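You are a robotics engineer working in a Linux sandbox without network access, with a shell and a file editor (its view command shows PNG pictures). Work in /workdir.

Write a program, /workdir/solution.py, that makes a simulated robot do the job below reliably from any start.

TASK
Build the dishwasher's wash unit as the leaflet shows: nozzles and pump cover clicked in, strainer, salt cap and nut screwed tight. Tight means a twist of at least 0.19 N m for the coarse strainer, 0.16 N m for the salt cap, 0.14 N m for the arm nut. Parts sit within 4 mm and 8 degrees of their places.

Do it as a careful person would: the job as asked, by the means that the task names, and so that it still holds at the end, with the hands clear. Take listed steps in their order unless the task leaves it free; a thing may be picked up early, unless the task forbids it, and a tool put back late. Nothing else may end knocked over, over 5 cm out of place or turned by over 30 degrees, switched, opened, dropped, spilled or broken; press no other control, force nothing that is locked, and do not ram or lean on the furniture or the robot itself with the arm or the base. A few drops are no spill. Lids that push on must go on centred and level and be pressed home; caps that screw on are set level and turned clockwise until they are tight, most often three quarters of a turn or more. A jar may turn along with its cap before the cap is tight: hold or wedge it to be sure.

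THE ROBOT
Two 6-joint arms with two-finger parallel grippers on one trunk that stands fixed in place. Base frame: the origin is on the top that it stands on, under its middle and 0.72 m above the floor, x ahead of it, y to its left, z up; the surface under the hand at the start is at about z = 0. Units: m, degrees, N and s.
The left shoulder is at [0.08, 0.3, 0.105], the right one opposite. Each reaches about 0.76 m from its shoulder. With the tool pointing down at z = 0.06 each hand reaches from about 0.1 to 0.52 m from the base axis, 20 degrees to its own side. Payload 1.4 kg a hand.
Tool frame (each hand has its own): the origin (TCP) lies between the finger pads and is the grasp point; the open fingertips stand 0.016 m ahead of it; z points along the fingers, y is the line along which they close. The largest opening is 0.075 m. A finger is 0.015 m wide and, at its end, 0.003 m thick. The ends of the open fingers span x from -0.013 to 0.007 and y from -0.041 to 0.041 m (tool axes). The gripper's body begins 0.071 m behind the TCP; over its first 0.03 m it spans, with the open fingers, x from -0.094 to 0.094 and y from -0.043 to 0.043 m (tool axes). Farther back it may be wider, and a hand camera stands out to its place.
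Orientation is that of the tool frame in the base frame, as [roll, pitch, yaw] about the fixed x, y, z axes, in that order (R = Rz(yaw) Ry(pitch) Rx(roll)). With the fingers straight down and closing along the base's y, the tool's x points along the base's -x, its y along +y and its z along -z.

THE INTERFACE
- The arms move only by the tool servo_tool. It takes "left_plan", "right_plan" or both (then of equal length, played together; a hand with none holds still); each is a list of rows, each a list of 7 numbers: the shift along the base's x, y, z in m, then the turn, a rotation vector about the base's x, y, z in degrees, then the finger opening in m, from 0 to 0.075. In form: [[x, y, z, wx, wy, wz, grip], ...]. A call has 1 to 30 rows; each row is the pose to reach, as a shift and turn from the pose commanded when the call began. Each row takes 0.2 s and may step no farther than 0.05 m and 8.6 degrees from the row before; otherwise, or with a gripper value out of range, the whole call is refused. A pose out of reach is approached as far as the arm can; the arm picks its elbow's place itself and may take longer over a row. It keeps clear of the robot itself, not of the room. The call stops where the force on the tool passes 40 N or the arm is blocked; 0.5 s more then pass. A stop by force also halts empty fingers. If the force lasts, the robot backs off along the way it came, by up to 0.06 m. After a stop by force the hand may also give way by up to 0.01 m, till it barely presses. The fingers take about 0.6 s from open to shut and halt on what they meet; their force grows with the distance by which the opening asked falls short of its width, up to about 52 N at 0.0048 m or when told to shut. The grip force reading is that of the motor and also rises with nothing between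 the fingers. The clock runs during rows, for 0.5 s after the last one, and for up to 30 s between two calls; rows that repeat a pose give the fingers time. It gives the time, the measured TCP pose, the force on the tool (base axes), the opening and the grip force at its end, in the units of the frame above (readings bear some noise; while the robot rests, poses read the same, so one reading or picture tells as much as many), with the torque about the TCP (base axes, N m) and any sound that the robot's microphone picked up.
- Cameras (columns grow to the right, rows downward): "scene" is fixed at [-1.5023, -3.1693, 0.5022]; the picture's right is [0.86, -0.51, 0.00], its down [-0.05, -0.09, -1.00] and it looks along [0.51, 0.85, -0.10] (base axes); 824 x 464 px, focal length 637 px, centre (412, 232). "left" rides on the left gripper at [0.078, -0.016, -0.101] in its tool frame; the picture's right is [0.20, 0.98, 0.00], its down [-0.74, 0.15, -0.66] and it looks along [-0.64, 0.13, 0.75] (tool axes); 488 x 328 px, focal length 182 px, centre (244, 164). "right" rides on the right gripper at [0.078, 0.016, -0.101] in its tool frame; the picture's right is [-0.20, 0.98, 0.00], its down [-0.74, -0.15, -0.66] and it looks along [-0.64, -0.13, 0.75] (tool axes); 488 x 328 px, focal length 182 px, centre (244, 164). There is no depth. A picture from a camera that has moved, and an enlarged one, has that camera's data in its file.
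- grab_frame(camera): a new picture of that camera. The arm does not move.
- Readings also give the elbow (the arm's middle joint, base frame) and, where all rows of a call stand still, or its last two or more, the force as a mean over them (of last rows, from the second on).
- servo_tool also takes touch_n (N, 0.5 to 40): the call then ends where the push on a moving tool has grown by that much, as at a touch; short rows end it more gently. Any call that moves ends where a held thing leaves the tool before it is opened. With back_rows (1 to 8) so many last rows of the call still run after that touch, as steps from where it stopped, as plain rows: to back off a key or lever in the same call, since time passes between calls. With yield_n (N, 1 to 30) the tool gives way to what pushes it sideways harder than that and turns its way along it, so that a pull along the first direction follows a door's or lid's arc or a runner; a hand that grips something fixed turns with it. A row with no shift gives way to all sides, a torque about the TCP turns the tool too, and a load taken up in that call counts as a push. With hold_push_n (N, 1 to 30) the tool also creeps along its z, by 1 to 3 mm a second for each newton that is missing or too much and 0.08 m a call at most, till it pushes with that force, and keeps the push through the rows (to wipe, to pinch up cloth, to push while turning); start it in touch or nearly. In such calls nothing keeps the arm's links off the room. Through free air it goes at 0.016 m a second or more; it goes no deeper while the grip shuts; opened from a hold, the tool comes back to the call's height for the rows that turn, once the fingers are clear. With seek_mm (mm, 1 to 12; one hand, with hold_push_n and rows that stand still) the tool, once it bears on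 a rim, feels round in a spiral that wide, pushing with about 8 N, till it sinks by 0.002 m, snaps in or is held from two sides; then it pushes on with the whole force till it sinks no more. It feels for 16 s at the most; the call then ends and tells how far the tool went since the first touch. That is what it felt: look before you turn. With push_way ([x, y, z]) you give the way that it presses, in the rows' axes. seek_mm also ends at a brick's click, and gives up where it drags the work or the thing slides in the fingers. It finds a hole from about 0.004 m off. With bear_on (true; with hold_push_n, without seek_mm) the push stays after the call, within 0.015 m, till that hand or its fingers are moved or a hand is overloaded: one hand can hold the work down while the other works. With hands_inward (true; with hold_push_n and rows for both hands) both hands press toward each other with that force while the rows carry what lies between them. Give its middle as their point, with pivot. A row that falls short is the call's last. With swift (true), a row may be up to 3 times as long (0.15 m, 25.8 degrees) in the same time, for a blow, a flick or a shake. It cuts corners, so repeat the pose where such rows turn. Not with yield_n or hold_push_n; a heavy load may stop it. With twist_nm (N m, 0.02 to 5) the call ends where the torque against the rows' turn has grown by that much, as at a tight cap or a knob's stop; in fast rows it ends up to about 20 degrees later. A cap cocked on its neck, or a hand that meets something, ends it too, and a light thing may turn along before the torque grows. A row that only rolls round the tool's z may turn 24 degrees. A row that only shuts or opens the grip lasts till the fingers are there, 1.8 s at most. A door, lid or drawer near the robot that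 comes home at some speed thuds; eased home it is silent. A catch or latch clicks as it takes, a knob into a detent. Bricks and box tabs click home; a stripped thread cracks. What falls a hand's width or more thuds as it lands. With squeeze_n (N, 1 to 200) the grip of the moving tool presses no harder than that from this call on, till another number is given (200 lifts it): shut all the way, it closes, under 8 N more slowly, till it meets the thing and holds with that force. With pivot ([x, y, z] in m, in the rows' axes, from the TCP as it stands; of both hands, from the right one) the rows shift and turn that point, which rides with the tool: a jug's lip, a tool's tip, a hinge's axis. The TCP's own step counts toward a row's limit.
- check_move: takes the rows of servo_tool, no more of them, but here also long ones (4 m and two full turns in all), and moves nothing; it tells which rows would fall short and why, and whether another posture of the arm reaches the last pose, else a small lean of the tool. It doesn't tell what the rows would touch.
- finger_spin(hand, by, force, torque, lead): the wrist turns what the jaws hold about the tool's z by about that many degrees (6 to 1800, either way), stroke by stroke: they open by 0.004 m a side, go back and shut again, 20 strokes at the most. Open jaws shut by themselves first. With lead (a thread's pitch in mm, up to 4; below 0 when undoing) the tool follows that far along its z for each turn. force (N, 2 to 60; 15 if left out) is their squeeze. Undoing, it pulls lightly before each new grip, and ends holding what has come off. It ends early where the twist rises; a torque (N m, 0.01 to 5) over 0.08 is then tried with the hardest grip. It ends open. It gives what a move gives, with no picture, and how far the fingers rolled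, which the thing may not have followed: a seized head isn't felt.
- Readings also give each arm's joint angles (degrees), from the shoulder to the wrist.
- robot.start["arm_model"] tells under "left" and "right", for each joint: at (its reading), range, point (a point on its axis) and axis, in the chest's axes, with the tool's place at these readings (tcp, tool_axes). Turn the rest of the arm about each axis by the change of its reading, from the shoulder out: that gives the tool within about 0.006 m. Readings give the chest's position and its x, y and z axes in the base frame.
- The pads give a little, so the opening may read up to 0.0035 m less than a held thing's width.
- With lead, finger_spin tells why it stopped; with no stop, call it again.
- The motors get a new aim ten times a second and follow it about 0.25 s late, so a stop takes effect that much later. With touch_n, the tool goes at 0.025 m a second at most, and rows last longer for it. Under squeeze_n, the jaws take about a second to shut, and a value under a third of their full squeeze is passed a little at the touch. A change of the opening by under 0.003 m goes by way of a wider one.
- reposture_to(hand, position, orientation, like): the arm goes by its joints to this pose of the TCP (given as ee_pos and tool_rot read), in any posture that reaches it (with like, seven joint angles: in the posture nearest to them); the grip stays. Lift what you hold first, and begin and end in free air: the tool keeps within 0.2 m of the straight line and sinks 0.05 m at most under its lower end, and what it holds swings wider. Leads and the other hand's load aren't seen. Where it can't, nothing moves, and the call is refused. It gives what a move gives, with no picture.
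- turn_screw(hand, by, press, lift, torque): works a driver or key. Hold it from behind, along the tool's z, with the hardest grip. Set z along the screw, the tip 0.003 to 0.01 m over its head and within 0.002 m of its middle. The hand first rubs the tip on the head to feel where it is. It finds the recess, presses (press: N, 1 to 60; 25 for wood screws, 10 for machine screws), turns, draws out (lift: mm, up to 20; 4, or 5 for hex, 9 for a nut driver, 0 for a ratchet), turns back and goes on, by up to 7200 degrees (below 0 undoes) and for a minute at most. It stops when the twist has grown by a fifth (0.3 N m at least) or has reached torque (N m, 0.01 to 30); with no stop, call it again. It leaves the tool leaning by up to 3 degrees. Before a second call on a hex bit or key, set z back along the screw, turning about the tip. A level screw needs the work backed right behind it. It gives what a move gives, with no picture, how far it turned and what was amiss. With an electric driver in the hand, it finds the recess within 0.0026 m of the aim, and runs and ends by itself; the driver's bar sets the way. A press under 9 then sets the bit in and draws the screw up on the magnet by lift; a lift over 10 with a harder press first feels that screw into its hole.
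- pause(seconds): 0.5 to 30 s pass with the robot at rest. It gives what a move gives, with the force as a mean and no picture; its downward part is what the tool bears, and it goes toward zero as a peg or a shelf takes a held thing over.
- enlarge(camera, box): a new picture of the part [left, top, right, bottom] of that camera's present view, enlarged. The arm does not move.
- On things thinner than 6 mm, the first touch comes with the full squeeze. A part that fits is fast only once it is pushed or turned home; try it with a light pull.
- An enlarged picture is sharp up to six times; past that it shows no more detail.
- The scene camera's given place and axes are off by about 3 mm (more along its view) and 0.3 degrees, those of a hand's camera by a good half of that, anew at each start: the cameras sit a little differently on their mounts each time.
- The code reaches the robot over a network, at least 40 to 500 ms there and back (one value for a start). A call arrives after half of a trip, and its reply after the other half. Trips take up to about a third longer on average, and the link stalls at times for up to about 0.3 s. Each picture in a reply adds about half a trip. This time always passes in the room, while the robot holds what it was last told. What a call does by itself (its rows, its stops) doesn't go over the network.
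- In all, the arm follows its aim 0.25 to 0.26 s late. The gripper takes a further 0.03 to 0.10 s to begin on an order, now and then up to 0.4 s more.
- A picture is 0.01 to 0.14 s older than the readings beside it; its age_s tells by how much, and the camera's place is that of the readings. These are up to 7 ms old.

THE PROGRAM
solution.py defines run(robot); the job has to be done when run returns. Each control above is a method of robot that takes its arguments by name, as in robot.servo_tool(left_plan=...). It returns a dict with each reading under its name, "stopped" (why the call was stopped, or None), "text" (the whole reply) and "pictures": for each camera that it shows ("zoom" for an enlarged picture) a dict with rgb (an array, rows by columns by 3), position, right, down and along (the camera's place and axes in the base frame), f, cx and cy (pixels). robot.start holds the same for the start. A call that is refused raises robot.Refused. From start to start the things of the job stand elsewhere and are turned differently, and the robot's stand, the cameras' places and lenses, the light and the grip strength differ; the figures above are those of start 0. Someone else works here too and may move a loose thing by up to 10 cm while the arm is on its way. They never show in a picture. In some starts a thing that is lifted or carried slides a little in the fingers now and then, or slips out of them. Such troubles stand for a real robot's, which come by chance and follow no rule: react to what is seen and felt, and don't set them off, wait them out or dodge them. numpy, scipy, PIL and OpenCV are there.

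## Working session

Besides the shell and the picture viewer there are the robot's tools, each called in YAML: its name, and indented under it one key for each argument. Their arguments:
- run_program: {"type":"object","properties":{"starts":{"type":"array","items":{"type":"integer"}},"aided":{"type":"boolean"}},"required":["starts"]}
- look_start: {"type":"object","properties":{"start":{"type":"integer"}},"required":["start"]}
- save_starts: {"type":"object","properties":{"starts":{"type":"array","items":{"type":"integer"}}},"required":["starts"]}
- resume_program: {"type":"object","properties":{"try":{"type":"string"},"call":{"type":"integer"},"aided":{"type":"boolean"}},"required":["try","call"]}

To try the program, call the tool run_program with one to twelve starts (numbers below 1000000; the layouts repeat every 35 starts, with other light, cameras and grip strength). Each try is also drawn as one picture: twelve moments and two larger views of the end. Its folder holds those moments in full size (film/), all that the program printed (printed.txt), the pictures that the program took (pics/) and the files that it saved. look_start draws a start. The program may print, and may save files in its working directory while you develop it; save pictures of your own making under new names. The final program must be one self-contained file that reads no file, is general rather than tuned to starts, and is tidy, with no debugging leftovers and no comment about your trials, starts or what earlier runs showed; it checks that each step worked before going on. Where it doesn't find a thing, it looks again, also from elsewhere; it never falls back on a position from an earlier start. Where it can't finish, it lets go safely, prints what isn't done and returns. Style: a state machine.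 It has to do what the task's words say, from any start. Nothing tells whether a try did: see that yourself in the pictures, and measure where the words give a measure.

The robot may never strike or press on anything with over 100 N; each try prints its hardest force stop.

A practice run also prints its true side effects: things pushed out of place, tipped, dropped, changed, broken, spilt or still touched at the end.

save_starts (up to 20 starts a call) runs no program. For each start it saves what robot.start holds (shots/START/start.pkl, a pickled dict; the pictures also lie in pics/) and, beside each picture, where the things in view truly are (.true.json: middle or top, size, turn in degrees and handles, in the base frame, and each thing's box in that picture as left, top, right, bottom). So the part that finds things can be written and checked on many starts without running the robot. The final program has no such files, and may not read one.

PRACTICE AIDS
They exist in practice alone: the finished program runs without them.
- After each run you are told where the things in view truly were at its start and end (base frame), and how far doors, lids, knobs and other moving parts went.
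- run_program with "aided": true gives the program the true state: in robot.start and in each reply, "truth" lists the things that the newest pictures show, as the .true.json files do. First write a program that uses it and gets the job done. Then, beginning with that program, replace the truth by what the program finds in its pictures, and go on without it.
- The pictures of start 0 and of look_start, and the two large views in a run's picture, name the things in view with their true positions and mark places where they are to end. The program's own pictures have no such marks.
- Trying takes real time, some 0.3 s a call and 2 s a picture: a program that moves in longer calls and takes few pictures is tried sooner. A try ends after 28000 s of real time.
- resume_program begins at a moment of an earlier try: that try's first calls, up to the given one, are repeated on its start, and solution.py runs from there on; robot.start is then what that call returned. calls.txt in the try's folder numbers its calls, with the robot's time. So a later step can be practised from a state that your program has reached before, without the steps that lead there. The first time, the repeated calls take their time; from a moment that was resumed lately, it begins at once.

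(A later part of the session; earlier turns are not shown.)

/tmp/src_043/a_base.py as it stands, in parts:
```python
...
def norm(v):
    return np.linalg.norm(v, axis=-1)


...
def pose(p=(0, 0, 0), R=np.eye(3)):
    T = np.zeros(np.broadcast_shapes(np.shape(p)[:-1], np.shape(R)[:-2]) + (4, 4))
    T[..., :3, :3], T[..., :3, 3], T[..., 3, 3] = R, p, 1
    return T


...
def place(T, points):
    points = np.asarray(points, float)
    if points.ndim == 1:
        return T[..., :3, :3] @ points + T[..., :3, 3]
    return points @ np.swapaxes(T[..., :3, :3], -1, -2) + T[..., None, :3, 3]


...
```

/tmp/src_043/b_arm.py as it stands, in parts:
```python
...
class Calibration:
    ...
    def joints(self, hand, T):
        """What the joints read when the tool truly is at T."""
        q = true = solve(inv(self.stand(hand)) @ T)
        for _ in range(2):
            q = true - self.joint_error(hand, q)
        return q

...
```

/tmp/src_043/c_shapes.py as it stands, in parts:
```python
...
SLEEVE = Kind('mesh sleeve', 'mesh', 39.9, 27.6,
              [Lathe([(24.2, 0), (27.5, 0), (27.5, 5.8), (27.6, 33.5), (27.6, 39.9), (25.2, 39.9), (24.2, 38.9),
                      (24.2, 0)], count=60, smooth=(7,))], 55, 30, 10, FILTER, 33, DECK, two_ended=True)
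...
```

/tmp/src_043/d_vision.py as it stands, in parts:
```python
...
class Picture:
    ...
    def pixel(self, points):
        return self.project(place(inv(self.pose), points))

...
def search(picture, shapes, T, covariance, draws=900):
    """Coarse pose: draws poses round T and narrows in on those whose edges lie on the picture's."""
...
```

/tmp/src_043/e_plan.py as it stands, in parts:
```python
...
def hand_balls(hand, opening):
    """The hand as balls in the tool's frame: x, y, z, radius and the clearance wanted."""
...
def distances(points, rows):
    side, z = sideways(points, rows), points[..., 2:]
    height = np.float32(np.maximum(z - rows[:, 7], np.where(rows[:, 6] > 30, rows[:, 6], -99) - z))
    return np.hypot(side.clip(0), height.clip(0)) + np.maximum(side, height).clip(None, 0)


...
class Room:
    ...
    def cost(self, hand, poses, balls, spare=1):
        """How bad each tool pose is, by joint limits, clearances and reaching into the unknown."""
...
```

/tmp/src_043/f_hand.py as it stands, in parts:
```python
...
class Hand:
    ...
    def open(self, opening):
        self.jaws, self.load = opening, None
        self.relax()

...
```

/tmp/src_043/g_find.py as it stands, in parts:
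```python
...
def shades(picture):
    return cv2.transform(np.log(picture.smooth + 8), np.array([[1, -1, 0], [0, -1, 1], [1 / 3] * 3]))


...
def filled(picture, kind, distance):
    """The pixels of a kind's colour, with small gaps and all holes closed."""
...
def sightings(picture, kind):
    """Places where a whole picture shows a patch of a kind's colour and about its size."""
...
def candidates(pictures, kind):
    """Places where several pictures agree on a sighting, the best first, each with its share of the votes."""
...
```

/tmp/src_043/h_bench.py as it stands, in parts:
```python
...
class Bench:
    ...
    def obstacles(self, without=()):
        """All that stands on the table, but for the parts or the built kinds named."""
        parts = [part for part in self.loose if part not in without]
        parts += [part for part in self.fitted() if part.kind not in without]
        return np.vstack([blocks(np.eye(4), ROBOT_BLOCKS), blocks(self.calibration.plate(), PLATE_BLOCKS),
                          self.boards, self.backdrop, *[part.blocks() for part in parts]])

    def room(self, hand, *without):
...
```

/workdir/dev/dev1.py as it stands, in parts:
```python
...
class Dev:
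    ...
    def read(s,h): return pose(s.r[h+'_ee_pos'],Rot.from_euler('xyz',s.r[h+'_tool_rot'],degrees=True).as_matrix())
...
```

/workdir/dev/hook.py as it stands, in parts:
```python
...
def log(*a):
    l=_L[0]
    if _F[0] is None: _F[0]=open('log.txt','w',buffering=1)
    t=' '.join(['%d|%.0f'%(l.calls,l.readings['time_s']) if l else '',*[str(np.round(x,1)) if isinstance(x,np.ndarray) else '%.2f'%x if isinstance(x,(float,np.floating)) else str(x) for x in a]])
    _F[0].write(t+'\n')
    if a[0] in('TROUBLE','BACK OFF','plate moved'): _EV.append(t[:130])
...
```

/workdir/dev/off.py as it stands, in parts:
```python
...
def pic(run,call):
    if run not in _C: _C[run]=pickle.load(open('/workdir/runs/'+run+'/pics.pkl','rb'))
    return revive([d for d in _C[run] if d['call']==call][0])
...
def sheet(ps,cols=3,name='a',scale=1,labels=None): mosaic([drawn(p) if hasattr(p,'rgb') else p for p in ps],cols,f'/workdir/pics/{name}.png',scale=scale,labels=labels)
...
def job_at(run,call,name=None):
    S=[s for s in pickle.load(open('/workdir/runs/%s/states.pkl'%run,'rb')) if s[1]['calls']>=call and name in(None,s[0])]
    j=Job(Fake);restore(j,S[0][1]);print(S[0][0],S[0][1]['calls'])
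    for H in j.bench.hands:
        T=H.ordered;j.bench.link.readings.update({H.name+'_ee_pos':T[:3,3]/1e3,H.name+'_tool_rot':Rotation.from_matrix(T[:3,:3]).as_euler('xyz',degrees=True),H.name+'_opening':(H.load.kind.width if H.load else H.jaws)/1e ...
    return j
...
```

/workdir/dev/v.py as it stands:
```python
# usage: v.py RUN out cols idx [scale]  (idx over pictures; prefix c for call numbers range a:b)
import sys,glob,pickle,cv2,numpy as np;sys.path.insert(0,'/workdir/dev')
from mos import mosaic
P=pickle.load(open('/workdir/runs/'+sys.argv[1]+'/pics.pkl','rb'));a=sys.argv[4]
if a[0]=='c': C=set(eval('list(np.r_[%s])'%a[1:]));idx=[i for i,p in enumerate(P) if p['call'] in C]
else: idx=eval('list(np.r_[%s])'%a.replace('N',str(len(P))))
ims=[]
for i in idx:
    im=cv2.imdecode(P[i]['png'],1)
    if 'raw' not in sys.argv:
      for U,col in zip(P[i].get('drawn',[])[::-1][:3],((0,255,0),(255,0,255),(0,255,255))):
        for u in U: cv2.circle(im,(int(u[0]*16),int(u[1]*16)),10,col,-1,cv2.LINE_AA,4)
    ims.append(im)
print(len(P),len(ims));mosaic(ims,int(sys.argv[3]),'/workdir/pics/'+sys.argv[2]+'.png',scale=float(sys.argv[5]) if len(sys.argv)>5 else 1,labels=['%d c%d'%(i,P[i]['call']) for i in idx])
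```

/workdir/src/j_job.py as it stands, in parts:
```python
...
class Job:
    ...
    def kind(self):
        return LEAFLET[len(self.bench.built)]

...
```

```bash
cd /workdir
W=190 dev/lg 043_start41 80 290 'strain|settle|sight|==' | cut -c1-190 | head -90
```

```text
81|142 inspect spray nozzle [ 167.  -272.7   15. ] spray nozzle 0.00 [ 167.  -272.7   26. ] 0.00
83|150 inspect spray nozzle [ 167.  -272.7   15. ] spray nozzle 0.00 [ 167.  -272.7   26. ] 0.00
83|150 board 0.75 [375.  388.2  -1.2] -89.65
83|150 board 0.47 [ 410.8 -223.2   -1.1] -87.04
83|150 L6 pics 43 cpu 44 bearing ring [ 2.  1. -8.] t0/0 q0.74; MISSED wash arm [496.01  84.87  19.  ] t0; thrust washer [ 4. -0. -8.] t0/0 q0.75; nozzle board [21. -0. -0.]; check valve [ 1
83|150 plan mesh sleeve left cost 0.6 lean 30 hole 0 rest None at [540.4 566.5  20.1]
87|163 recheck 0.00 [2.  0.9 3.7] tilt 0 
87|163 TROUBLE the mesh sleeve is not where it was 0.00
100|182 travel right cost 7.9 top 250
102|186 travel right cost 8.0 top 254
116|206 arm 0.47 [497.6 130.1   2.5] 85.93
117|206 inspect mesh sleeve [624.4 180.8  23.9] mesh sleeve 0.43 [609.6 181.6  28.9] 31.12
118|206 inspect check valve [526.5 433.2  18.5] check valve 0.86 [530.1 436.   16.2] 0.33
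119|206 inspect salt cap [444.6 443.1  14.5] salt cap 0.76 [440.8 440.9  19.9] 0.34
122|217 inspect pump cover [200.1 359.2  21. ] pump cover 0.86 [202.4 360.9  17.6] 0.80
124|221 inspect pump impeller [194.1 276.   17.5] pump impeller 0.62 [199.4 278.6  13.9] 0.80
126|224 inspect arm pillar [523.9 291.1  35.1] arm pillar 0.73 [548.9 287.3  15.3] 90.00
128|227 inspect spray nozzle [ 456.6 -350.2   15. ] spray nozzle 0.72 [ 464.4 -351.3    1.7] 1.92
130|230 inspect spray nozzle [ 266.1 -371.1   15. ] spray nozzle 0.65 [ 271.5 -373.3    1. ] 1.57
132|233 inspect drive nozzle [ 332.9 -371.3   15. ] drive nozzle 0.71 [ 342.3 -373.4    3.1] 1.75
134|237 inspect arm nut [181.9 -93.4  15. ] arm nut 0.82 [181.1 -90.7   7.3] 1.07
136|240 inspect spray nozzle [ 166.6 -272.7   15. ] spray nozzle 0.20 [ 169.7 -272.3   15.9] 3.76
138|243 inspect bearing ring [ 410.4 -175.    18. ] bearing ring 0.74 [ 405.7 -178.3   18.3] 0.41
139|243 inspect spray nozzle [ 504.6 -162.1   15. ] spray nozzle 0.69 [ 503.  -165.1    9.5] 1.83
140|243 inspect spray nozzle [ 422.7 -307.8   15. ] spray nozzle 0.75 [ 426.4 -310.     8.4] 1.80
141|243 inspect spray nozzle [ 396.3 -128.1   15. ] spray nozzle 0.75 [ 396.3 -128.9    7.4] 1.58
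142|243 inspect drive nozzle [ 490.1 -250.8   15. ] drive nozzle 0.71 [ 499.8 -253.7    9.1] 2.68
145|252 inspect mesh sleeve [622.1  77.2  23.9] mesh sleeve 0.47 [606.5  80.5  27.6] 32.45
148|257 inspect spray nozzle [ 166.6 -272.7   15. ] spray nozzle 0.00 [ 166.6 -272.7   26. ] 0.00
150|260 inspect thrust washer [ 410.8 -267.7   15.7] thrust washer 0.78 [ 410.6 -267.3   17.5] 0.58
153|268 inspect spray nozzle [ 166.6 -272.7   15. ] spray nozzle 0.54 [ 170.9 -282.9    4. ] 92.45
155|272 inspect mesh sleeve [624.4 180.8  23.9] mesh sleeve 0.50 [609.3 179.2  28.3] 32.09
157|276 inspect mesh sleeve [253.7  95.2  42.3] mesh sleeve 0.00 [253.7  95.2  62.3] 0.00
158|279 travel right cost 9.1 top 254
160|282 inspect spray nozzle [ 166.6 -272.7   15. ] spray nozzle 0.00 [ 166.6 -272.7   26. ] 0.00
160|282 travel right cost 8.0 top 254
162|286 inspect mesh sleeve [622.1  77.2  23.9] mesh sleeve 0.49 [614.3  77.   22.7] 28.49
164|292 inspect spray nozzle [ 166.6 -272.7   15. ] spray nozzle 0.00 [ 166.6 -272.7   26. ] 0.00
166|297 inspect mesh sleeve [624.4 180.8  23.9] mesh sleeve 0.34 [593.7 165.1  23.7] 71.68
167|297 inspect spray nozzle [ 166.6 -272.7   15. ] spray nozzle 0.00 [ 166.6 -272.7   26. ] 0.00
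167|297 plan mesh sleeve left cost 9.4 lean 60 hole 0 rest None at [604.4 179.8  31.5]
170|306 arrived off [ 0.7 -0.4 16.5] [-3.3, 0.1, 1.5]
171|306 recheck 0.29 [-2.6  1.6 -0.6] tilt 37 
171|306 TROUBLE the mesh sleeve is not where it was 0.29
172|310 arrived off [ -1.   -1.4 -13.8] [1.8, 0.4, 1.3]
177|313 inspect mesh sleeve [622.4 -42.6  23.9] mesh sleeve 0.33 [617.4 -37.   25.3] 38.74
178|313 inspect mesh sleeve [510.7 236.2  23.9] mesh sleeve 0.00 [510.7 236.2  43.9] 0.00
187|330 travel right cost 7.9 top 250
189|334 travel right cost 7.8 top 254
203|354 arm 0.49 [498.8 128.2  -0.2] -95.59
205|359 inspect mesh sleeve [628.4 182.1  23.9] mesh sleeve 0.44 [612.1 190.3  31.3] 30.56
207|361 inspect check valve [525.7 433.5  18.5] check valve 0.89 [530.3 435.3  16. ] 0.39
209|363 inspect salt cap [444.7 442.4  14.5] salt cap 0.75 [441.1 440.4  19.7] 0.30
213|369 inspect pump cover [200.3 359.6  21. ] pump cover 0.88 [202.3 361.1  17.7] 0.72
215|373 inspect pump impeller [194.  276.8  17.5] pump impeller 0.57 [199.5 278.7  13.2] 0.44
217|375 inspect arm pillar [523.7 290.7  35.1] arm pillar 0.74 [548.6 287.7  15.1] 90.00
219|379 inspect spray nozzle [ 457.3 -350.2   15. ] spray nozzle 0.71 [ 464.7 -351.     1.6] 1.91
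221|382 inspect spray nozzle [ 266.3 -371.1   15. ] spray nozzle 0.64 [ 271.1 -373.7    1.9] 1.49
222|382 inspect drive nozzle [ 333.3 -371.    15. ] drive nozzle 0.71 [ 342.  -374.1    3.2] 2.27
224|387 inspect arm nut [180.8 -93.1  15. ] arm nut 0.81 [181.8 -90.9   7.6] 1.02
225|387 inspect spray nozzle [ 166.7 -272.7   15. ] spray nozzle 0.55 [ 167.7 -274.2    0.5] 90.84
227|392 inspect bearing ring [ 410.2 -175.6   18. ] bearing ring 0.75 [ 405.5 -178.6   18.5] 0.54
228|392 inspect spray nozzle [ 423.  -308.1   15. ] spray nozzle 0.77 [ 426.5 -310.2    8.4] 2.31
229|392 inspect spray nozzle [ 504.3 -163.3   15. ] spray nozzle 0.69 [ 502.6 -165.4    9.9] 1.67
230|392 inspect spray nozzle [ 395.6 -128.9   15. ] spray nozzle 0.75 [ 396.  -129.3    7.6] 1.56
231|392 inspect drive nozzle [ 489.2 -250.    15. ] drive nozzle 0.74 [ 500.1 -253.9    8.9] 2.70
234|401 inspect mesh sleeve [622.5  78.1  23.9] mesh sleeve 0.50 [607.8  81.5  28. ] 32.30
237|406 inspect thrust washer [ 410.7 -267.6   15.7] thrust washer 0.76 [ 410.4 -267.3   17.5] 0.62
240|410 inspect mesh sleeve [628.4 182.1  23.9] mesh sleeve 0.45 [612.1 183.1  29.2] 31.82
242|413 inspect mesh sleeve [258.6  94.8  42.3] mesh sleeve 0.00 [258.6  94.8  62.3] 0.00
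244|416 inspect mesh sleeve [622.5  78.1  23.9] mesh sleeve 0.51 [618.9  74.8  20.6] 28.01
246|419 inspect mesh sleeve [628.4 182.1  23.9] mesh sleeve 0.33 [597.1 167.   23.3] 71.66
246|419 plan mesh sleeve left cost 9.5 lean 68 hole 0 rest [402.2 351.9  35.6] at [604.3  83.1  30.5]
249|440 arrived off [ 7.5 -1.7 27.1] [-8.3, 1.5, 7.1]
250|441 TROUBLE APPROACH the left hand met something on its way
251|442 plan mesh sleeve right cost 6.7 lean 68 hole 0 rest [240.2 -54.1  27.6] at [604.3  83.1  30.5]
254|473  # servo_tool stopped in row 15 (right hand): the force on the tool passed its limit at 40 N (the readings are from after the stop); the commanded pose is now the measured one 
254|473 TROUBLE APPROACH the right hand was stopped in row 15 (right hand): the force on the tool passed its limit at 40 N (the readings are from after the stop); the commanded pose is now t
255|475 plan mesh sleeve right cost 6.7 lean 68 hole 0 rest [240.2 -54.1  27.6] at [604.3  83.1  30.5]
257|502 arrived off [ 6.   2.5 31. ] [-3.1, -1.4, 3.7]
258|502 recheck 0.27 [-5.2 -5.4  0.3] tilt 32 
258|502 TROUBLE the mesh sleeve is not where it was 0.27
258|502 travel right cost 6.2 top 190
259|506 arrived off [ -7.3  -4.3 -30.2] [-3.1, -1.7, -2.0]
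264|510 inspect mesh sleeve [ 628.5 -125.4   23.9] mesh sleeve 0.39 [ 614.7 -129.9   37.4] 31.91
266|512 inspect mesh sleeve [ 628.5 -125.4   23.9] mesh sleeve 0.27 [ 603.5 -123.8   40.2] 42.68
266|512 plan mesh sleeve right cost 6.6 lean 75 hole 0 rest [240.2 -54.1  27.6] at [ 622.6 -131.6   31.5]
268|538  # servo_tool stopped in row 11 (right hand): the force on the tool passed its limit at 40 N (the readings are from after the stop); the commanded pose is now the measured one 
268|538 TROUBLE APPROACH the right hand was stopped in row 11 (right hand): the force on the tool passed its limit at 40 N (the readings are from after the stop); the commanded pose is now t
269|539 plan mesh sleeve right cost 8.1 lean 68 hole 0 rest [240.2 -54.1  27.6] at [ 622.6 -131.6   31.5]
```

```bash
cd /workdir && W=190 dev/lg 043_start52 340 385 'settle|sight' | cut -c1-190 | head -60
```

```text
344|614 recheck 0.90 [-0.4 -0.3 -0.2] tilt 0 
344|614 == GRIP
346|618 close [ 0.3 -0.5  1.2] F 2.00
347|619 shut 47.70 39.10
348|621   strain left [ 1.6 -1.1  9.1] 1.02 F [ 2.6 -1.3 -0.9]
350|621 held 0.89 0.89 [ 0.1 -0.3  0.3 -1.2 -0.1  0.3]
350|621 == CARRY
351|621 carry cost 0.4 heading 0.00 45.00
352|626  # servo_tool stopped in row 9 (left hand): the held thing left the tool; the commanded pose is now the measured one heard: thud
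353|628 TROUBLE CARRY the wash arm slipped out
353|628 == RECOVER
355|632 == CHECK
357|632 plate 0.71 [-0.1  0.1 -0.3 -0.  -0.  -0.2]
357|632 seat 0.70 [ 0.2 -0.1 -0.4] yaw 0.0
358|632 check wash arm 0.33 [ 0.7 -0.7  2.9] tilt 1.8 
358|632 == NEXT
358|632 == PLAN
358|632 plan thrust washer right cost 1.8 lean -15 hole 0 rest None at [ 341.1 -279.6   17.9]
358|632 == APPROACH
362|647 recheck 0.81 [-4.9  2.9 -0.5] tilt 0 
362|647 == GRIP
364|651 close [-0.9 -0.3  0.4] F 1.50
365|653 shut 30.90 38.40
367|655 held 0.92 0.92 [-0.1 -0.8  1.4 -0.2  0.2  0. ]
367|655 == CARRY
368|655 carry cost 8.6 heading 30.00 7.50
369|663 == LINE_UP
371|663 plate 0.76 [ 1.2 -1.9 -2.1 -0.2 -0.4  0. ]
371|663 seat 0.76 [-0.4  0.6 -1.2] yaw 0.0
372|663 held 0.89 0.89 [-0.3  0.3 -0.  -0.3 -0.  -0. ]
372|663 == INSERT
373|667 near [-0.3 -0.4] 126.80 F 0.30
374|669 lower 117 [-1.4 -0.5] 119.95 F 1.40 
375|671 lower 109.30 [-0.8 -1. ] 109.86 F -1.00 
376|672 == RELEASE
378|675 == CHECK
380|675 plate 0.75 [ 0.3 -0.8 -1.8  0.1 -0.  -0. ]
380|675 seat 0.75 [-0.9  0.  -1.4] yaw 0.0
381|675 check thrust washer 0.26 [-0.7  1.6 -2.5] tilt 1.4 
381|675 TROUBLE check failed thrust washer 0.26 [-0.7  1.6 -2.5] 1.44
381|675 == NEXT
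381|675 == LOCATE
```

```bash
cd /workdir && export OMP_NUM_THREADS=1 && cat > /tmp/t15.py <<'E'
import re,glob,numpy as np,collections
R=collections.defaultdict(list);A=[];Q=collections.defaultdict(list)
for d in sorted(glob.glob('runs/04[023]_start*')):
    part=''
    for l in open(d+'/log.txt'):
        m=re.search(r'\d check (\w+ \w+) (\S+) \[(.*)\] tilt (\S+)',l)
        if m: R[m[1]].append((float(m[2]),d[5:].replace('_start','/')))
        m=re.search(r'\d arm (\S+) \[',l)
        if m: A.append((float(m[1]),d[5:].replace('_start','/')))
        m=re.search(r' plan (\w+ \w+)',l)
        if m: part=m[1]
        m=re.search(r'\d recheck (\S+) ',l)
        if m: Q[part].append(float(m[1]))
for k,v in R.items(): v.sort();print(k,len(v),v[:4],'med',v[len(v)//2][0])
print(sorted(A)[:14])
for k,v in Q.items(): v.sort();print(k,len(v),v[:10],'med',v[len(v)//2])
E
python /tmp/t15.py; W=150 dev/lg 043_start41 0 82 'strain|settle|==|inspect|travel'; python dev/v.py 043_start41 a 4 c88,99 .7 raw
```

```text
4|9 plate left (30, 170, 175) 0.86 [239.3  94.8   1.1] 20.47
8|16 sight left 0.79 [ 1.2 -0.6  0.2 -0.1 -0.1  0.1]
10|20 sight left 0.83 [-0.3  0.2  0.6 -0.2 -0.1  0.1]
15|31 sight right 0.79 [ 0.3 -1.2 -2.  -0.   0.1 -0.1]
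17|34 sight right 0.75 [-1.2 -0.9 -0.3  0.   0.1  0.1]
19|37 sight right 0.72 [ 0.9  1.9  0.4 -0.1 -0.   0.3]
43|75 arm 0.59 [492.5  87.7   5.6] -93.51
136 0Traceback (most recent call last):
  File "/tmp/t15.py", line 9, in <module>
    if m: A.append((float(m[1]),d[5:].replace('_start','/')))
                    ~~~~~^^^^^^
ValueError: could not convert string to float: 'pillar'
Traceback (most recent call last):
  File "/workdir/dev/v.py", line 14, in <module>
    print(len(P),len(ims));mosaic(ims,int(sys.argv[3]),'/workdir/pics/'+sys.argv[2]+'.png',scale=float(sys.argv[5]) if len(sys.argv)>5 else 1,labels=['%d c%d'%(i,P[i]['call']) for i in idx])
                           ~~~~~~^^^^^^^^^^^^^^^^^^^^^^^^^^^^^^^^^^^^^^^^^^^^^^^^^^^^^^^^^^^^^^^^^^^^^^^^^^^^^^^^^^^^^^^^^^^^^^^^^^^^^^^^^^^^^^^^^^^^^^^^^^^^^^^^^^^^^^^^^^^^^^^^^^^^^^^^^^^^^
  File "/workdir/dev/mos.py", line 8, in mosaic
    H=max(i.shape[0] for i in ims);W=max(i.shape[1] for i in ims)
ValueError: max() iterable argument is empty
```

View /workdir/pics/a.png

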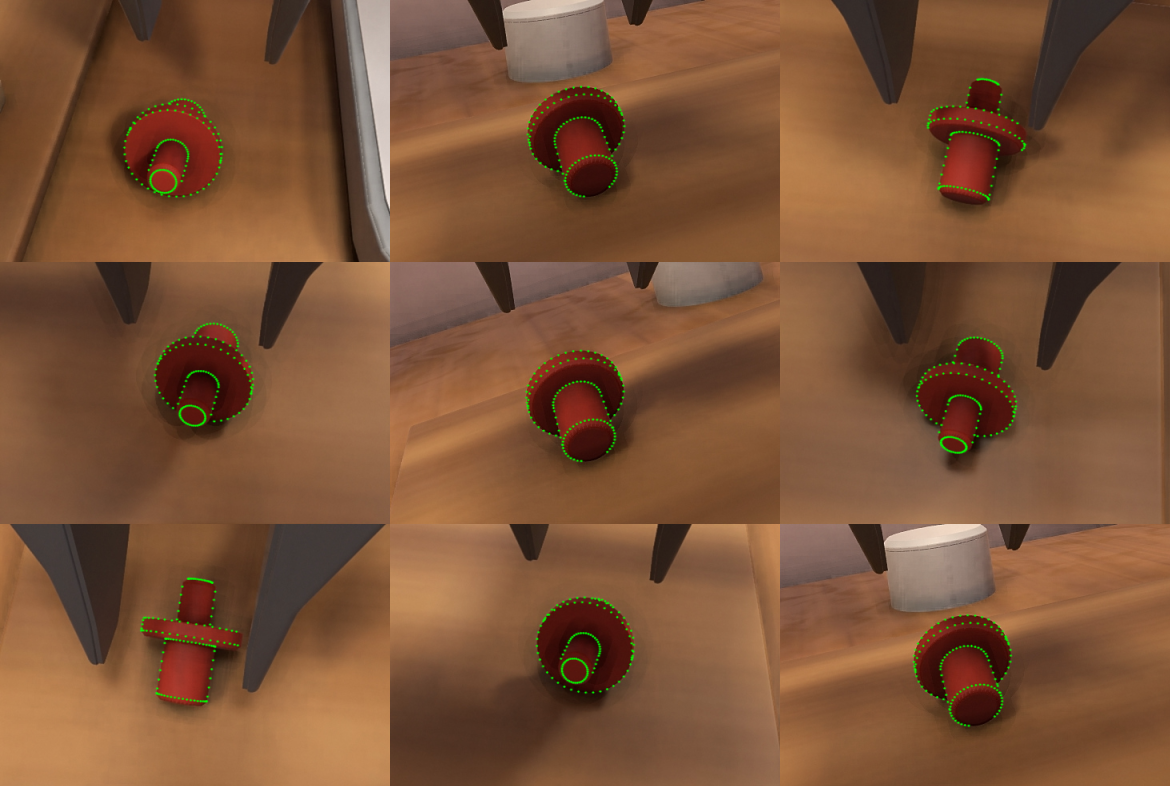

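```bash
cd /workdir && export OMP_NUM_THREADS=1 && sed -i "s/r'\\\\d arm (\\\\S+) \\\\\['/r'\\\\d arm ([\\\\d.]+) \\\\['/" /tmp/t15.py && python /tmp/t15.py; cat dev/v.py | cut -c1-260; W=150 dev/lg 043_start41 86 101 'zzz'
```

```text
mesh sleeve 31 [(0.66, '043/58'), (0.67, '042/3'), (0.69, '043/74'), (0.7, '040/19')] med 0.76
pump impeller 31 [(0.53, '042/1'), (0.53, '043/52'), (0.54, '040/0'), (0.54, '040/1')] med 0.67
check valve 30 [(0.48, '040/1'), (0.54, '040/34'), (0.56, '042/18'), (0.58, '042/1')] med 0.64
salt cap 30 [(0.65, '042/18'), (0.66, '043/67'), (0.68, '043/44'), (0.69, '043/58')] med 0.72
coarse strainer 30 [(0.7, '042/6'), (0.78, '042/1'), (0.78, '042/18'), (0.78, '043/66')] med 0.81
pump cover 30 [(0.5, '042/12'), (0.63, '042/23'), (0.64, '042/6'), (0.67, '040/7')] med 0.76
arm pillar 30 [(0.73, '042/18'), (0.74, '042/1'), (0.77, '040/16'), (0.78, '043/58')] med 0.83
bearing ring 30 [(0.73, '042/12'), (0.75, '042/1'), (0.76, '040/1'), (0.76, '042/18')] med 0.85
wash arm 29 [(0.33, '043/52'), (0.84, '042/18'), (0.87, '040/1'), (0.88, '042/12')] med 0.91
thrust washer 29 [(0.26, '043/52'), (0.58, '042/1'), (0.59, '043/61'), (0.6, '042/12')] med 0.76
arm nut 27 [(0.61, '042/12'), (0.61, '042/18'), (0.62, '043/67'), (0.63, '040/1')] med 0.69
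spray nozzle 161 [(0.52, '040/16'), (0.53, '043/60'), (0.54, '042/12'), (0.54, '042/18')] med 0.73
drive nozzle 49 [(0.58, '043/61'), (0.58, '043/74'), (0.6, '042/18'), (0.62, '040/16')] med 0.8
[(0.47, '043/41'), (0.49, '043/41'), (0.56, '043/72'), (0.59, '043/41'), (0.61, '042/2'), (0.62, '040/2'), (0.62, '043/60'), (0.77, '040/24'), (0.79, '040/1'), (0.8, '040/7'), (0.8, '043/72'), (0.82, '043/52'), (0.86, '042/1'), (0.88, '042/6')]
mesh sleeve 39 [0.0, 0.0, 0.0, 0.0, 0.27, 0.28, 0.29, 0.51, 0.53, 0.59] med 0.69
pump impeller 35 [0.43, 0.46, 0.5, 0.52, 0.53, 0.57, 0.59, 0.59, 0.6, 0.6] med 0.64
check valve 47 [0.0, 0.36, 0.37, 0.4, 0.42, 0.42, 0.45, 0.45, 0.46, 0.47] med 0.57
salt cap 32 [0.52, 0.54, 0.55, 0.56, 0.58, 0.58, 0.58, 0.6, 0.61, 0.61] med 0.64
coarse strainer 30 [0.47, 0.49, 0.53, 0.53, 0.54, 0.55, 0.56, 0.59, 0.6, 0.62] med 0.65
pump cover 31 [0.0, 0.57, 0.63, 0.64, 0.68, 0.68, 0.68, 0.72, 0.73, 0.73] med 0.77
arm pillar 32 [0.0, 0.0, 0.48, 0.5, 0.59, 0.61, 0.67, 0.67, 0.68, 0.68] med 0.73
bearing ring 35 [0.6, 0.65, 0.7, 0.7, 0.7, 0.71, 0.71, 0.72, 0.73, 0.74] med 0.78
wash arm 34 [0.82, 0.85, 0.88, 0.89, 0.89, 0.89, 0.89, 0.9, 0.91, 0.91] med 0.92
thrust washer 42 [0.13, 0.18, 0.19, 0.33, 0.45, 0.45, 0.58, 0.62, 0.62, 0.66] med 0.75
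arm nut 28 [0.0, 0.52, 0.6, 0.62, 0.62, 0.63, 0.63, 0.66, 0.68, 0.68] med 0.68
spray nozzle 238 [0.0, 0.26, 0.27, 0.32, 0.39, 0.42, 0.44, 0.44, 0.45, 0.45] med 0.69
drive nozzle 70 [0.35, 0.39, 0.42, 0.44, 0.47, 0.49, 0.5, 0.52, 0.52, 0.54] med 0.65
# usage: v.py RUN out cols idx [scale]  (idx over pictures; prefix c for call numbers range a:b)
import sys,glob,pickle,cv2,numpy as np;sys.path.insert(0,'/workdir/dev')
from mos import mosaic
P=pickle.load(open('/workdir/runs/'+sys.argv[1]+'/pics.pkl','rb'));a=sys.argv[4]
if a[0]=='c': C=set(eval('list(np.r_[%s])'%a[1:]));idx=[i for i,p in enumerate(P) if p['call'] in C]
else: idx=eval('list(np.r_[%s])'%a.replace('N',str(len(P))))
ims=[]
for i in idx:
    im=cv2.imdecode(P[i]['png'],1)
    if 'raw' not in sys.argv:
      for U,col in zip(P[i].get('drawn',[])[::-1][:3],((0,255,0),(255,0,255),(0,255,255))):
        for u in U: cv2.circle(im,(int(u[0]*16),int(u[1]*16)),10,col,-1,cv2.LINE_AA,4)
    ims.append(im)
print(len(P),len(ims));mosaic(ims,int(sys.argv[3]),'/workdir/pics/'+sys.argv[2]+'.png',scale=float(sys.argv[5]) if len(sys.argv)>5 else 1,labels=['%d c%d'%(i,P[i]['call']) for i in idx])
87|163 recheck 0.00 [2.  0.9 3.7] tilt 0 
87|163 TROUBLE the mesh sleeve is not where it was 0.00
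87|163 == NEXT
87|163 == LOCATE
91|167 == NEXT
91|167 == SURVEY
100|182 travel right cost 7.9 top 250
```

```bash
cd /workdir && export OMP_NUM_THREADS=1 && python dev/v.py 043_start41 a 4 c87:117 .72 
```

```text
136 15
```

View /workdir/pics/a.png

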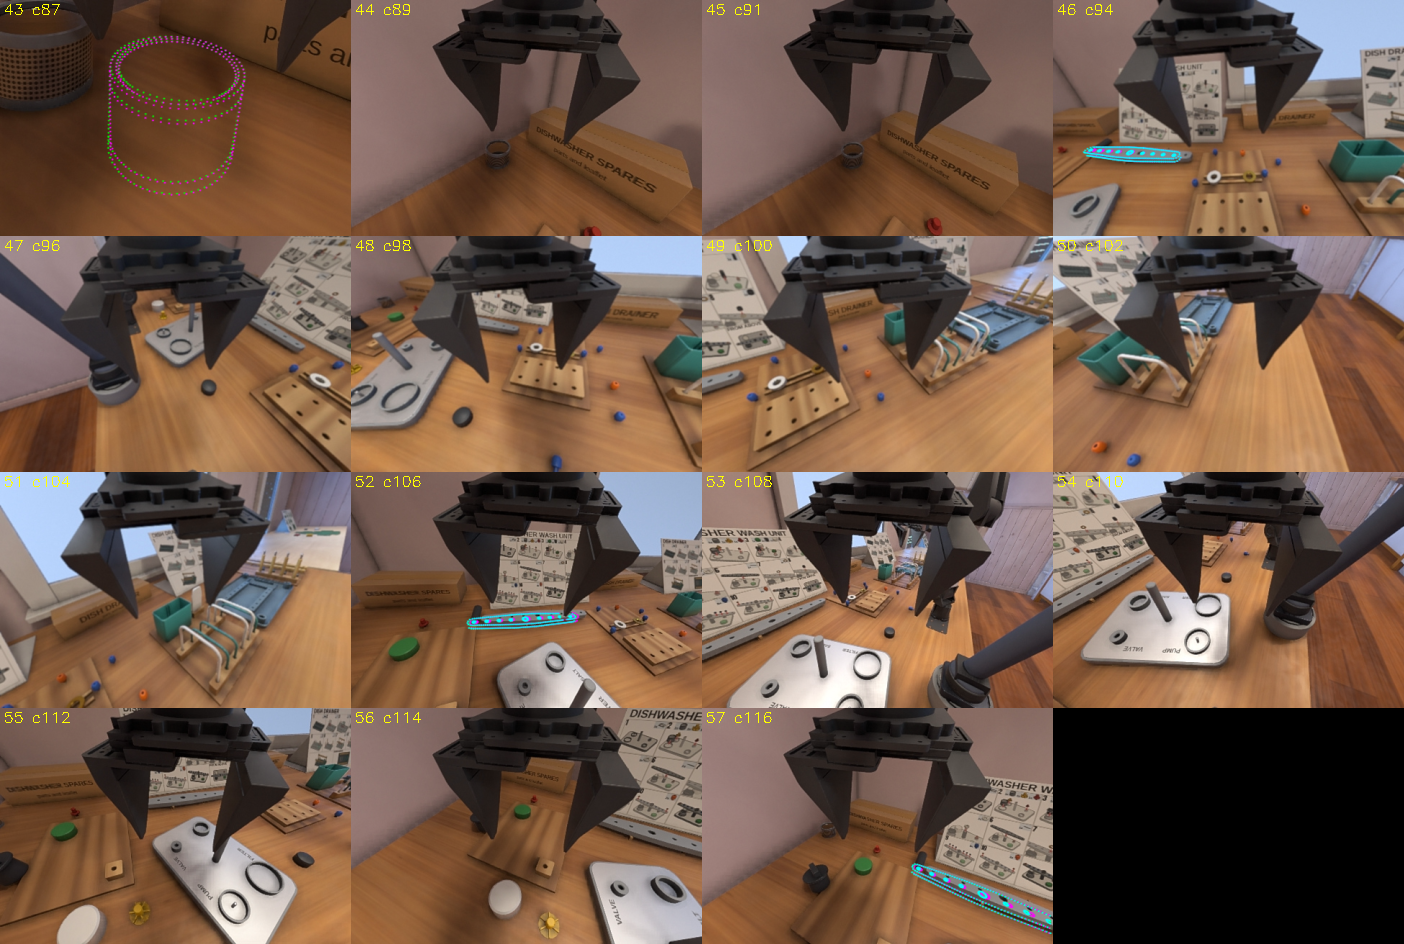

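```bash
cd /workdir && export OMP_NUM_THREADS=1 && cat > /tmp/t16.py <<'E'
exec(open('dev/off.py').read())
run='043_start41';j=job_at(run,87,'LOCATE');ps=[pic(run,c) for c in(89,91)];ims=[]
for p in ps:
    p.calibration=j.bench.calibration
    u=p.pixel(np.array([546,646,20.]));print('wood',p.wood,u,norm(p.pose[:3,3]-[546,646,20]))
    sh=shades(p)-p.wood;x,y=u.astype(int);print(np.percentile(sh[y-12:y+12,x-12:x+12].reshape(-1,3),[10,50,90],axis=0))
    print(sightings(p,SLEEVE))
    m=filled(p,SLEEVE,330);im=p.rgb.copy();im[m>0]=im[m>0]//2+np.uint8([0,120,0]);ims+=[p.rgb,im]
print(candidates(ps,SLEEVE))
sheet(ims,2,'a',1.2)
E
python /tmp/t16.py
```

```text
LOCATE 87
wood [ 0.44 -0.48  4.32] [277.28 112.03] 325.8082401044254
[[-0.27  0.03 -0.77]
 [-0.1   0.24 -0.49]
 [-0.01  0.44 -0.22]]
(array([], shape=(0, 3), dtype=float64), array([], dtype=float64))
wood [ 0.44 -0.48  4.28] [273.19 110.02] 361.66745418704113
[[-0.28  0.01 -0.76]
 [-0.11  0.26 -0.47]
 [-0.01  0.42 -0.2 ]]
(array([], shape=(0, 3), dtype=float64), array([], dtype=float64))
[]
```

View /workdir/pics/a.png

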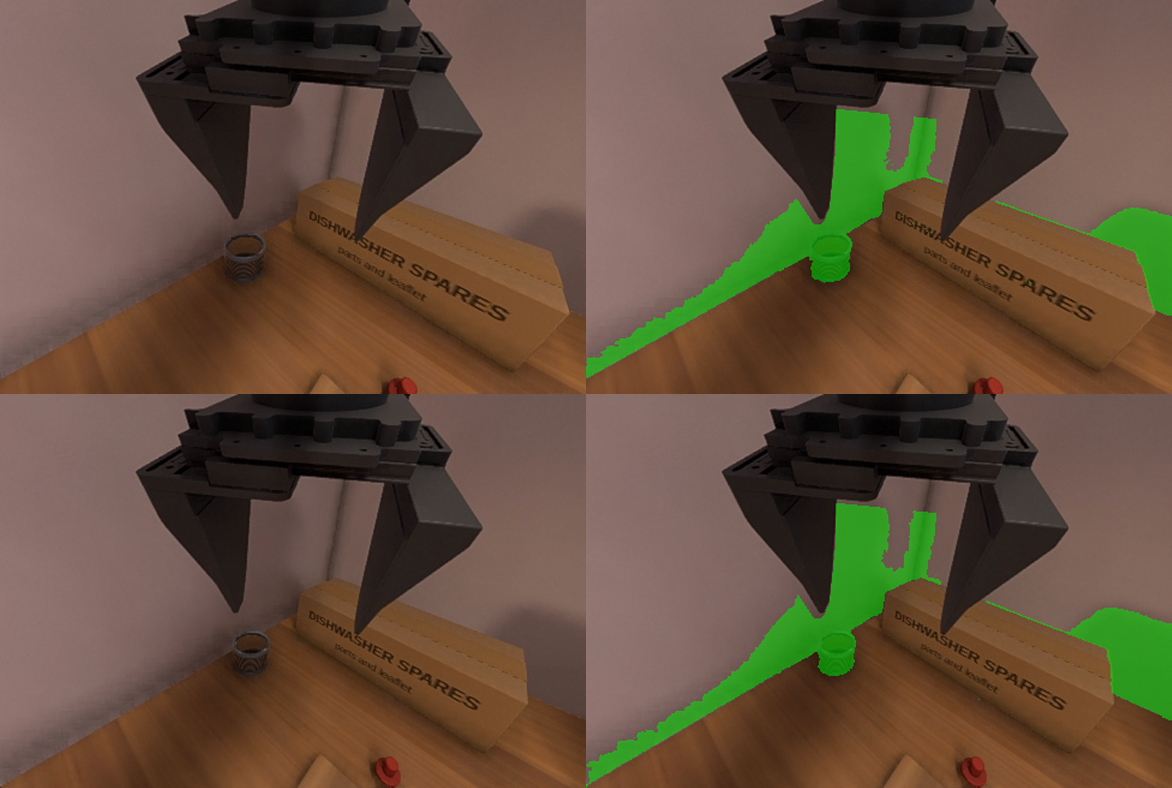

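```bash
cd /workdir && W=165 dev/lg 043_start67 160 215 'settle|==|sight' | head -42; echo; W=165 dev/lg 043_start67 885 918 'settle|sight|==|seat|held'
```

```text
160|225 lower 29.10 [0.6 0. ] 30.79 F -0.10 
161|226 lower 22.10 [0.4 0.3] 24.61 F 0.90 
166|230 plate 0.87 [-0.9 -0.9 -0.1  0.1 -0.1  0.1]
166|230 seat 0.87 [-0.6  0.7  0.2] yaw 0.0
167|230 check check valve 0.73 [ 0.8 -0.1 -1.2] tilt 0.3 
167|230 plan salt cap left cost 4.5 lean -25 hole 0 rest None at [181.7 316.9  13.1]
171|239 recheck 0.78 [-0.5  1.6 -3.8] tilt 0 
175|242 close [-0.3 -0.9 -1.3] F 0.50
176|244 shut 50.80 41.00
178|245 held 0.71 0.73 [-0.2 -0.2  1.4  0.7  0.3  0. ]
179|245 carry cost 5.3 heading 270.00 0.00
184|258 plate 0.93 [-1.3  1.2 -0.3  0.  -0.1 -0. ]
184|258 seat 0.92 [ 0.4  0.6 -0.1] yaw 0.0
185|258 held 0.77 0.76 [0.2 0.3 0.1 0.2 0.  0. ]
186|260 near [0.  0.4] 37.94 F 0.10
187|262 lower 29.60 [ 0.4 -0.4] 29.87 F 0.80 
188|263 lower 26.40 [ 0.2 -0.9] 28.46 F 1.40 
189|264 stroke 6.64 False False [ 0.2 -0.6  2.5] T 0.08 F 0.90 
191|266 screwing right 3.46 472.50 307.50 lean 25
191|266 travel left cost 168.2 top 245
196|278 plate 0.20 [ 0.6 -2.6 -0.5  0.   0.2 -0.2]
196|278 seat 0.24 [-2.6 -1.2 -0.1] yaw 0.0
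196|278 TROUBLE SCREW the seat of the salt cap is not where it was
200|288 plate left (30, 170, 175) 0.33 [340.2 -75.1   7.3] -93.92
203|296 plate right (30, 170, 175) 0.55 [364.5 -38.1   2.1] -88.38
206|303 plate left (25, 245, 245) 0.69 [366.2 -39.4  -0.5] -89.22

885|1229 press [1.8 0.3] 99.78 F 2.00
886|1230 press [1.2 0.4] 99.01 F 1.60
887|1232 press [1.1 0.5] 98.11 F 2.70
888|1233 press [2.  0.1] 95.19 F 3.70
889|1234 press [1.7 0.3] 94.30 F 4.70
890|1235 press [ 2.  -0.1] 92.78 F 5.20
891|1236 press [ 2.1 -0. ] 91.35 F 5.60
892|1238 press [2.1 0. ] 90.47 F 8.30
893|1239 press [1.8 0.3] 89.26 F 8.40
894|1240 press [1.7 0.2] 86.94 F 8.30
895|1242 press [2. 0.] 85.61 F 9.80
896|1243 press [1.9 0.1] 85.12 F 11.70
897|1244 press [ 2.4 -0.1] 84.28 F 12.60
898|1246 unclicked [ 1.7 -0.2] 100.24 F 0.70 tips 16.5 probe 0
899|1248 BACK OFF drive nozzle 1 108.73 -4.10
905|1251 check drive nozzle 0.70 [-0.2 -0.3  1.5] tilt 1.8 
905|1251 TROUBLE check failed drive nozzle 0.70 [-0.2 -0.3  1.5] 1.76
905|1251 plan drive nozzle left cost 1.0 lean 20 hole 162 rest None at [405.5 118.8 108.8]
909|1262 recheck 0.64 [ 0.5 -1.3 -0.5] tilt 0 
913|1266 close [-0.6  0.7  0.3] F -1.50
914|1267 shut 13.60 40.00
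915|1269 press [0.3 0.2] 90.84 F 0.80
916|1270 press [ 0.8 -0.1] 88.76 F 3.70
917|1271 press [ 2.4 -0.9] 87.38 F 5.00
918|1272 press [ 3.2 -1.2] 86.70 F 4.80
```

```bash
cd /workdir && W=175 dev/lg 043_start58 690 765 '==|sight|held|travel' | head -60; echo; W=175 dev/lg 043_start55 688 712 '==|sight|held'
```

```text
692|1127   settle [1.  0.2 0.3] strain 1.1
693|1128   settle [-0.8 -0.  -1.3] strain 0.3
693|1128 close [-0.8 -0.  -1.3] F 0.20
697|1135 plan spray nozzle left cost 70.1 lean 142 hole 48 rest [175.8 577.8   7.5] at [286.8  26.7  11. ]
700|1148 recheck 0.67 [1.  1.2 0.3] tilt 172 
702|1152   strain left [ -0.3  -0.7 -11.7] 1.87 F [-0.7 -0.9  4.6]
702|1152 close [ 0.1  1.5 12.8] F 4.60
702|1152 TROUBLE GRIP the fingers met something on their way down
703|1154 plan spray nozzle right cost 33.8 lean -158 hole 48 rest [147.5 -69.4  22.3] at [287.8  27.9  11.3]
707|1184 recheck 0.42 [-1.9  0.7 -0.6] tilt 179 
710|1189   settle [ 0.4 -0.7 -1.3] strain 1.8
711|1190   settle [-0.4 -0.5 -1. ] strain 0.4
711|1190 close [-0.4 -0.5 -1. ] F 0.90
712|1192 shut 13.80 41.40
713|1192 grip off 0.32 3.73 4.97
720|1199   settle [-0.2 -0.5 -2.3] strain 1.4
721|1200   settle [-0.4  0.  -0.8] strain 1.5
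722|1202 set down [ 0.4  1.2 -0.1] F 2.10
725|1205 plan spray nozzle left cost 29.4 lean 135 hole 48 rest [142.8   5.7   7.5] at [149.4 -66.8  11.4]
729|1232 recheck 0.69 [ 0.7 -3.8 -0.5] tilt 173 
731|1235   strain left [-2.2  4.  -8.5] 2.22 F [-0.2  1.6  6.6]
731|1235   settle [ 0.5 -2.7  4.2] strain 4.7
732|1236   strain left [ -4.9   7.  -29.3] 4.03 F [-1.7  7.9 19.1]
732|1236 close [ 2.5 -3.1 20.7] F 19.10
732|1236 TROUBLE GRIP the fingers met something on their way down
733|1239 plan spray nozzle right cost 24.4 lean -128 hole 48 rest [152.5 -78.    7.5] at [150.1 -70.6  11. ]
737|1265 recheck 0.46 [-0.1  4.7 -0.3] tilt 177 
739|1269   strain right [-1.2  0.5 -6.8] 0.26 F [ 2.7 -3.2 10.5]
740|1270   strain right [ -1.   -1.1 -13.4] 0.78 F [ 3.5 -3.2 19.9]
740|1270   settle [-0.3  1.6  6.6] strain 6.8
740|1270 close [-0.3  1.6  6.6] F 19.90
740|1270 TROUBLE GRIP the fingers met something on their way down
741|1272 plan spray nozzle left cost 54.4 lean 142 hole 48 rest [175.8 577.8   7.5] at [150.  -65.9  10.7]
745|1289 recheck 0.65 [ 1.4 -4.3  0.5] tilt 174 
747|1291   settle [-1.9 -0.6  2.1] strain 2.6
748|1293   strain left [  6.6   2.8 -17.7] 2.32 F [-2.1  0.7  8. ]
748|1293 close [-2.3 -2.6 15.4] F 8.00
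748|1293 TROUBLE GRIP the fingers met something on their way down
749|1294 plan spray nozzle left cost 45.5 lean -128 hole 48 rest [169.8 583.8   7.5] at [151.4 -70.2  11.2]
752|1311 recheck 0.51 [-0.1 -1.8 -0.6] tilt 180 
755|1315   settle [ 0.2 -0.2 -0.6] strain 0.8
755|1315 close [ 0.2 -0.2 -0.6] F 0.40
756|1316 shut 13.60 39.70
757|1316 grip off 0.72 3.30 0.00
759|1319   settle [ 0.2  1.6 -2.3] strain 0.3
760|1320   settle [-0.5 -0.9 -0.3] strain 3.1
760|1320 close [-0.5 -0.9 -0.3] F -1.40
761|1321 shut 13.50 34.50
762|1321 grip off 0.75 -0.41 0.18

689|1219 seat 0.96 [-0.3 -1.2 -0.6] yaw 174.6
690|1219 check spray nozzle 0.76 [ 1.2  0.8 -1.1] tilt 1.6 
690|1219 plan spray nozzle right cost 1.1 lean -20 hole 48 rest None at [ 308.7 -312.8   11.1]
691|1219 travel right cost 19.5 top 220
692|1230   strain right [ -5.2  -0.4 -38.8] 4.79 F [ -4.9 -12.7  27.2]
692|1230 arrived off [ 4.5  0.5 38.5] [-4.9, -12.7, 27.2]
693|1232   strain right [ -5.8   0.6 -11.7] 2.43 F [-1.2 -4.2  8.9]
693|1232 TROUBLE APPROACH the right hand met something on its way
694|1234 plan spray nozzle right cost 3.1 lean -20 hole 48 rest None at [ 308.7 -312.8   11.1]
695|1234 travel right cost 24.1 top 220
696|1239   strain right [ -7.3   0.5 -39.2] 4.58 F [ -4.  -11.2  27.3]
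696|1239 arrived off [ 6.6 -0.5 39. ] [-4.0, -11.2, 27.3]
697|1241   strain right [ -6.1   1.1 -11.6] 2.38 F [-1.1 -3.8  7.7]
697|1241 TROUBLE APPROACH the right hand met something on its way
698|1242 plan spray nozzle right cost 3.9 lean -30 hole 48 rest None at [ 308.7 -312.8   11.1]
699|1242 travel right cost 7.7 top 161
701|1248 recheck 0.26 [-0.6  2.9  0.2] tilt 0 
701|1248 TROUBLE the spray nozzle is not where it was 0.26
701|1248 travel right cost 7.3 top 190
706|1257 inspect spray nozzle [ 309.  -311.6   15. ] spray nozzle 0.73 [ 310.  -310.4   10.5] 1.24
706|1257 plan spray nozzle right cost 5.9 lean -10 hole 48 rest None at [ 309.8 -310.6   11.1]
706|1257 turning right 0.40 174.56 144.56 6
708|1265 arm 0.88 178.71
708|1265 turning right 0.41 178.71 144.56 6
710|1267 arm 0.92 178.88
```

```bash
cd /workdir && export OMP_NUM_THREADS=1 && python dev/v.py 043_start58 a 4 c700,707,713,729,737,745,752,757 .72 && cat > /tmp/t17.py <<'E'
exec(open('dev/off.py').read())
for c in (700,729,737,745):
    j=job_at('043_start58',c,'GRIP');b=j.bench;h=j.hand;part=j.task.part;T=part.pose@j.task.grip
    balls=hand_balls(h.name,part.kind.gape);room=b.room(h,part)
    D=distances(place(T,balls[:,:3]),room.obstacles)-balls[:,3:4];o=np.argsort(D.min(0))[:3]
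    print(h.name,T[:3,3].round(),'z',T[:3,2].round(2),'x',T[:3,0].round(2),'q',b.calibration.joints(h.name,T).round(),'cost',room.cost(h.name,T,balls).round(1),'low',(place(T,balls[:,:3])[:,2]-balls[:,3]).min().round(1))
    print('   ',[(room.obstacles[k,[0,1,3,4,5,6,7]].round().tolist(),round(float(D[:,k].min()),1)) for k in o])
E
python /tmp/t17.py; W=200 dev/lg 043_start58 729 733 'zz'
```

```text
254 8
GRIP 700
left [281.  21.  20.] z [ 0.47  0.44 -0.76] x [0.41 0.66 0.63] q [-73.  42.  87.  69.  35.  50.] cost 43.1 low -4.2
    [([399.0, -84.0, 95.0, 125.0, 0.0, 0.0, 8.0], 0.0), ([334.0, -80.0, 80.0, 42.0, 0.0, 0.0, 20.0], 6.3), ([308.0, 184.0, 110.0, 63.0, 25.0, 0.0, 22.0], 7.9)]
GRIP 729
left [157. -62.  18.] z [-0.47 -0.56 -0.68] x [-0.31 -0.62  0.72] q [ -53.   20.  128.   18.  -46. -114.] cost 148.9 low -18.0
    [([308.0, 184.0, 110.0, 63.0, 25.0, 0.0, 22.0], 11.6), ([399.0, -84.0, 95.0, 125.0, 0.0, 0.0, 8.0], 16.0), ([264.0, 104.0, 0.0, 0.0, 26.0, 22.0, 43.0], 25.0)]
GRIP 737
right [141. -69.  18.] z [ 0.78  0.24 -0.57] x [-0.55 -0.17 -0.82] q [ 96. -10. 149.  27. -54.  70.] cost 175.8 low -8.1
    [([0.0, 0.0, 0.0, 0.0, 56.0, 0.0, 85.0], 18.8), ([-15.0, 0.0, 0.0, 0.0, 30.0, 0.0, 700.0], 46.5), ([60.0, -300.0, 42.0, 106.0, 0.0, 0.0, 36.0], 63.9)]
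GRIP 745
left [160. -66.  19.] z [-0.59 -0.27 -0.76] x [-0.62 -0.44  0.64] q [-54.  35.  99.  55. -40. -79.] cost 74.9 low -4.1
    [([399.0, -84.0, 95.0, 125.0, 0.0, 0.0, 8.0], -2.8), ([334.0, -80.0, 80.0, 42.0, 0.0, 0.0, 20.0], 4.3), ([308.0, 184.0, 110.0, 63.0, 25.0, 0.0, 22.0], 14.8)]
729|1232 recheck 0.69 [ 0.7 -3.8 -0.5] tilt 173 
729|1232 == GRIP
731|1235   strain left [-2.2  4.  -8.5] 2.22 F [-0.2  1.6  6.6]
731|1235   settle [ 0.5 -2.7  4.2] strain 4.7
732|1236   strain left [ -4.9   7.  -29.3] 4.03 F [-1.7  7.9 19.1]
732|1236 close [ 2.5 -3.1 20.7] F 19.10
732|1236 TROUBLE GRIP the fingers met something on their way down
732|1236 == RECOVER
733|1239 == NEXT
733|1239 == PLAN
733|1239 == APPROACH
```

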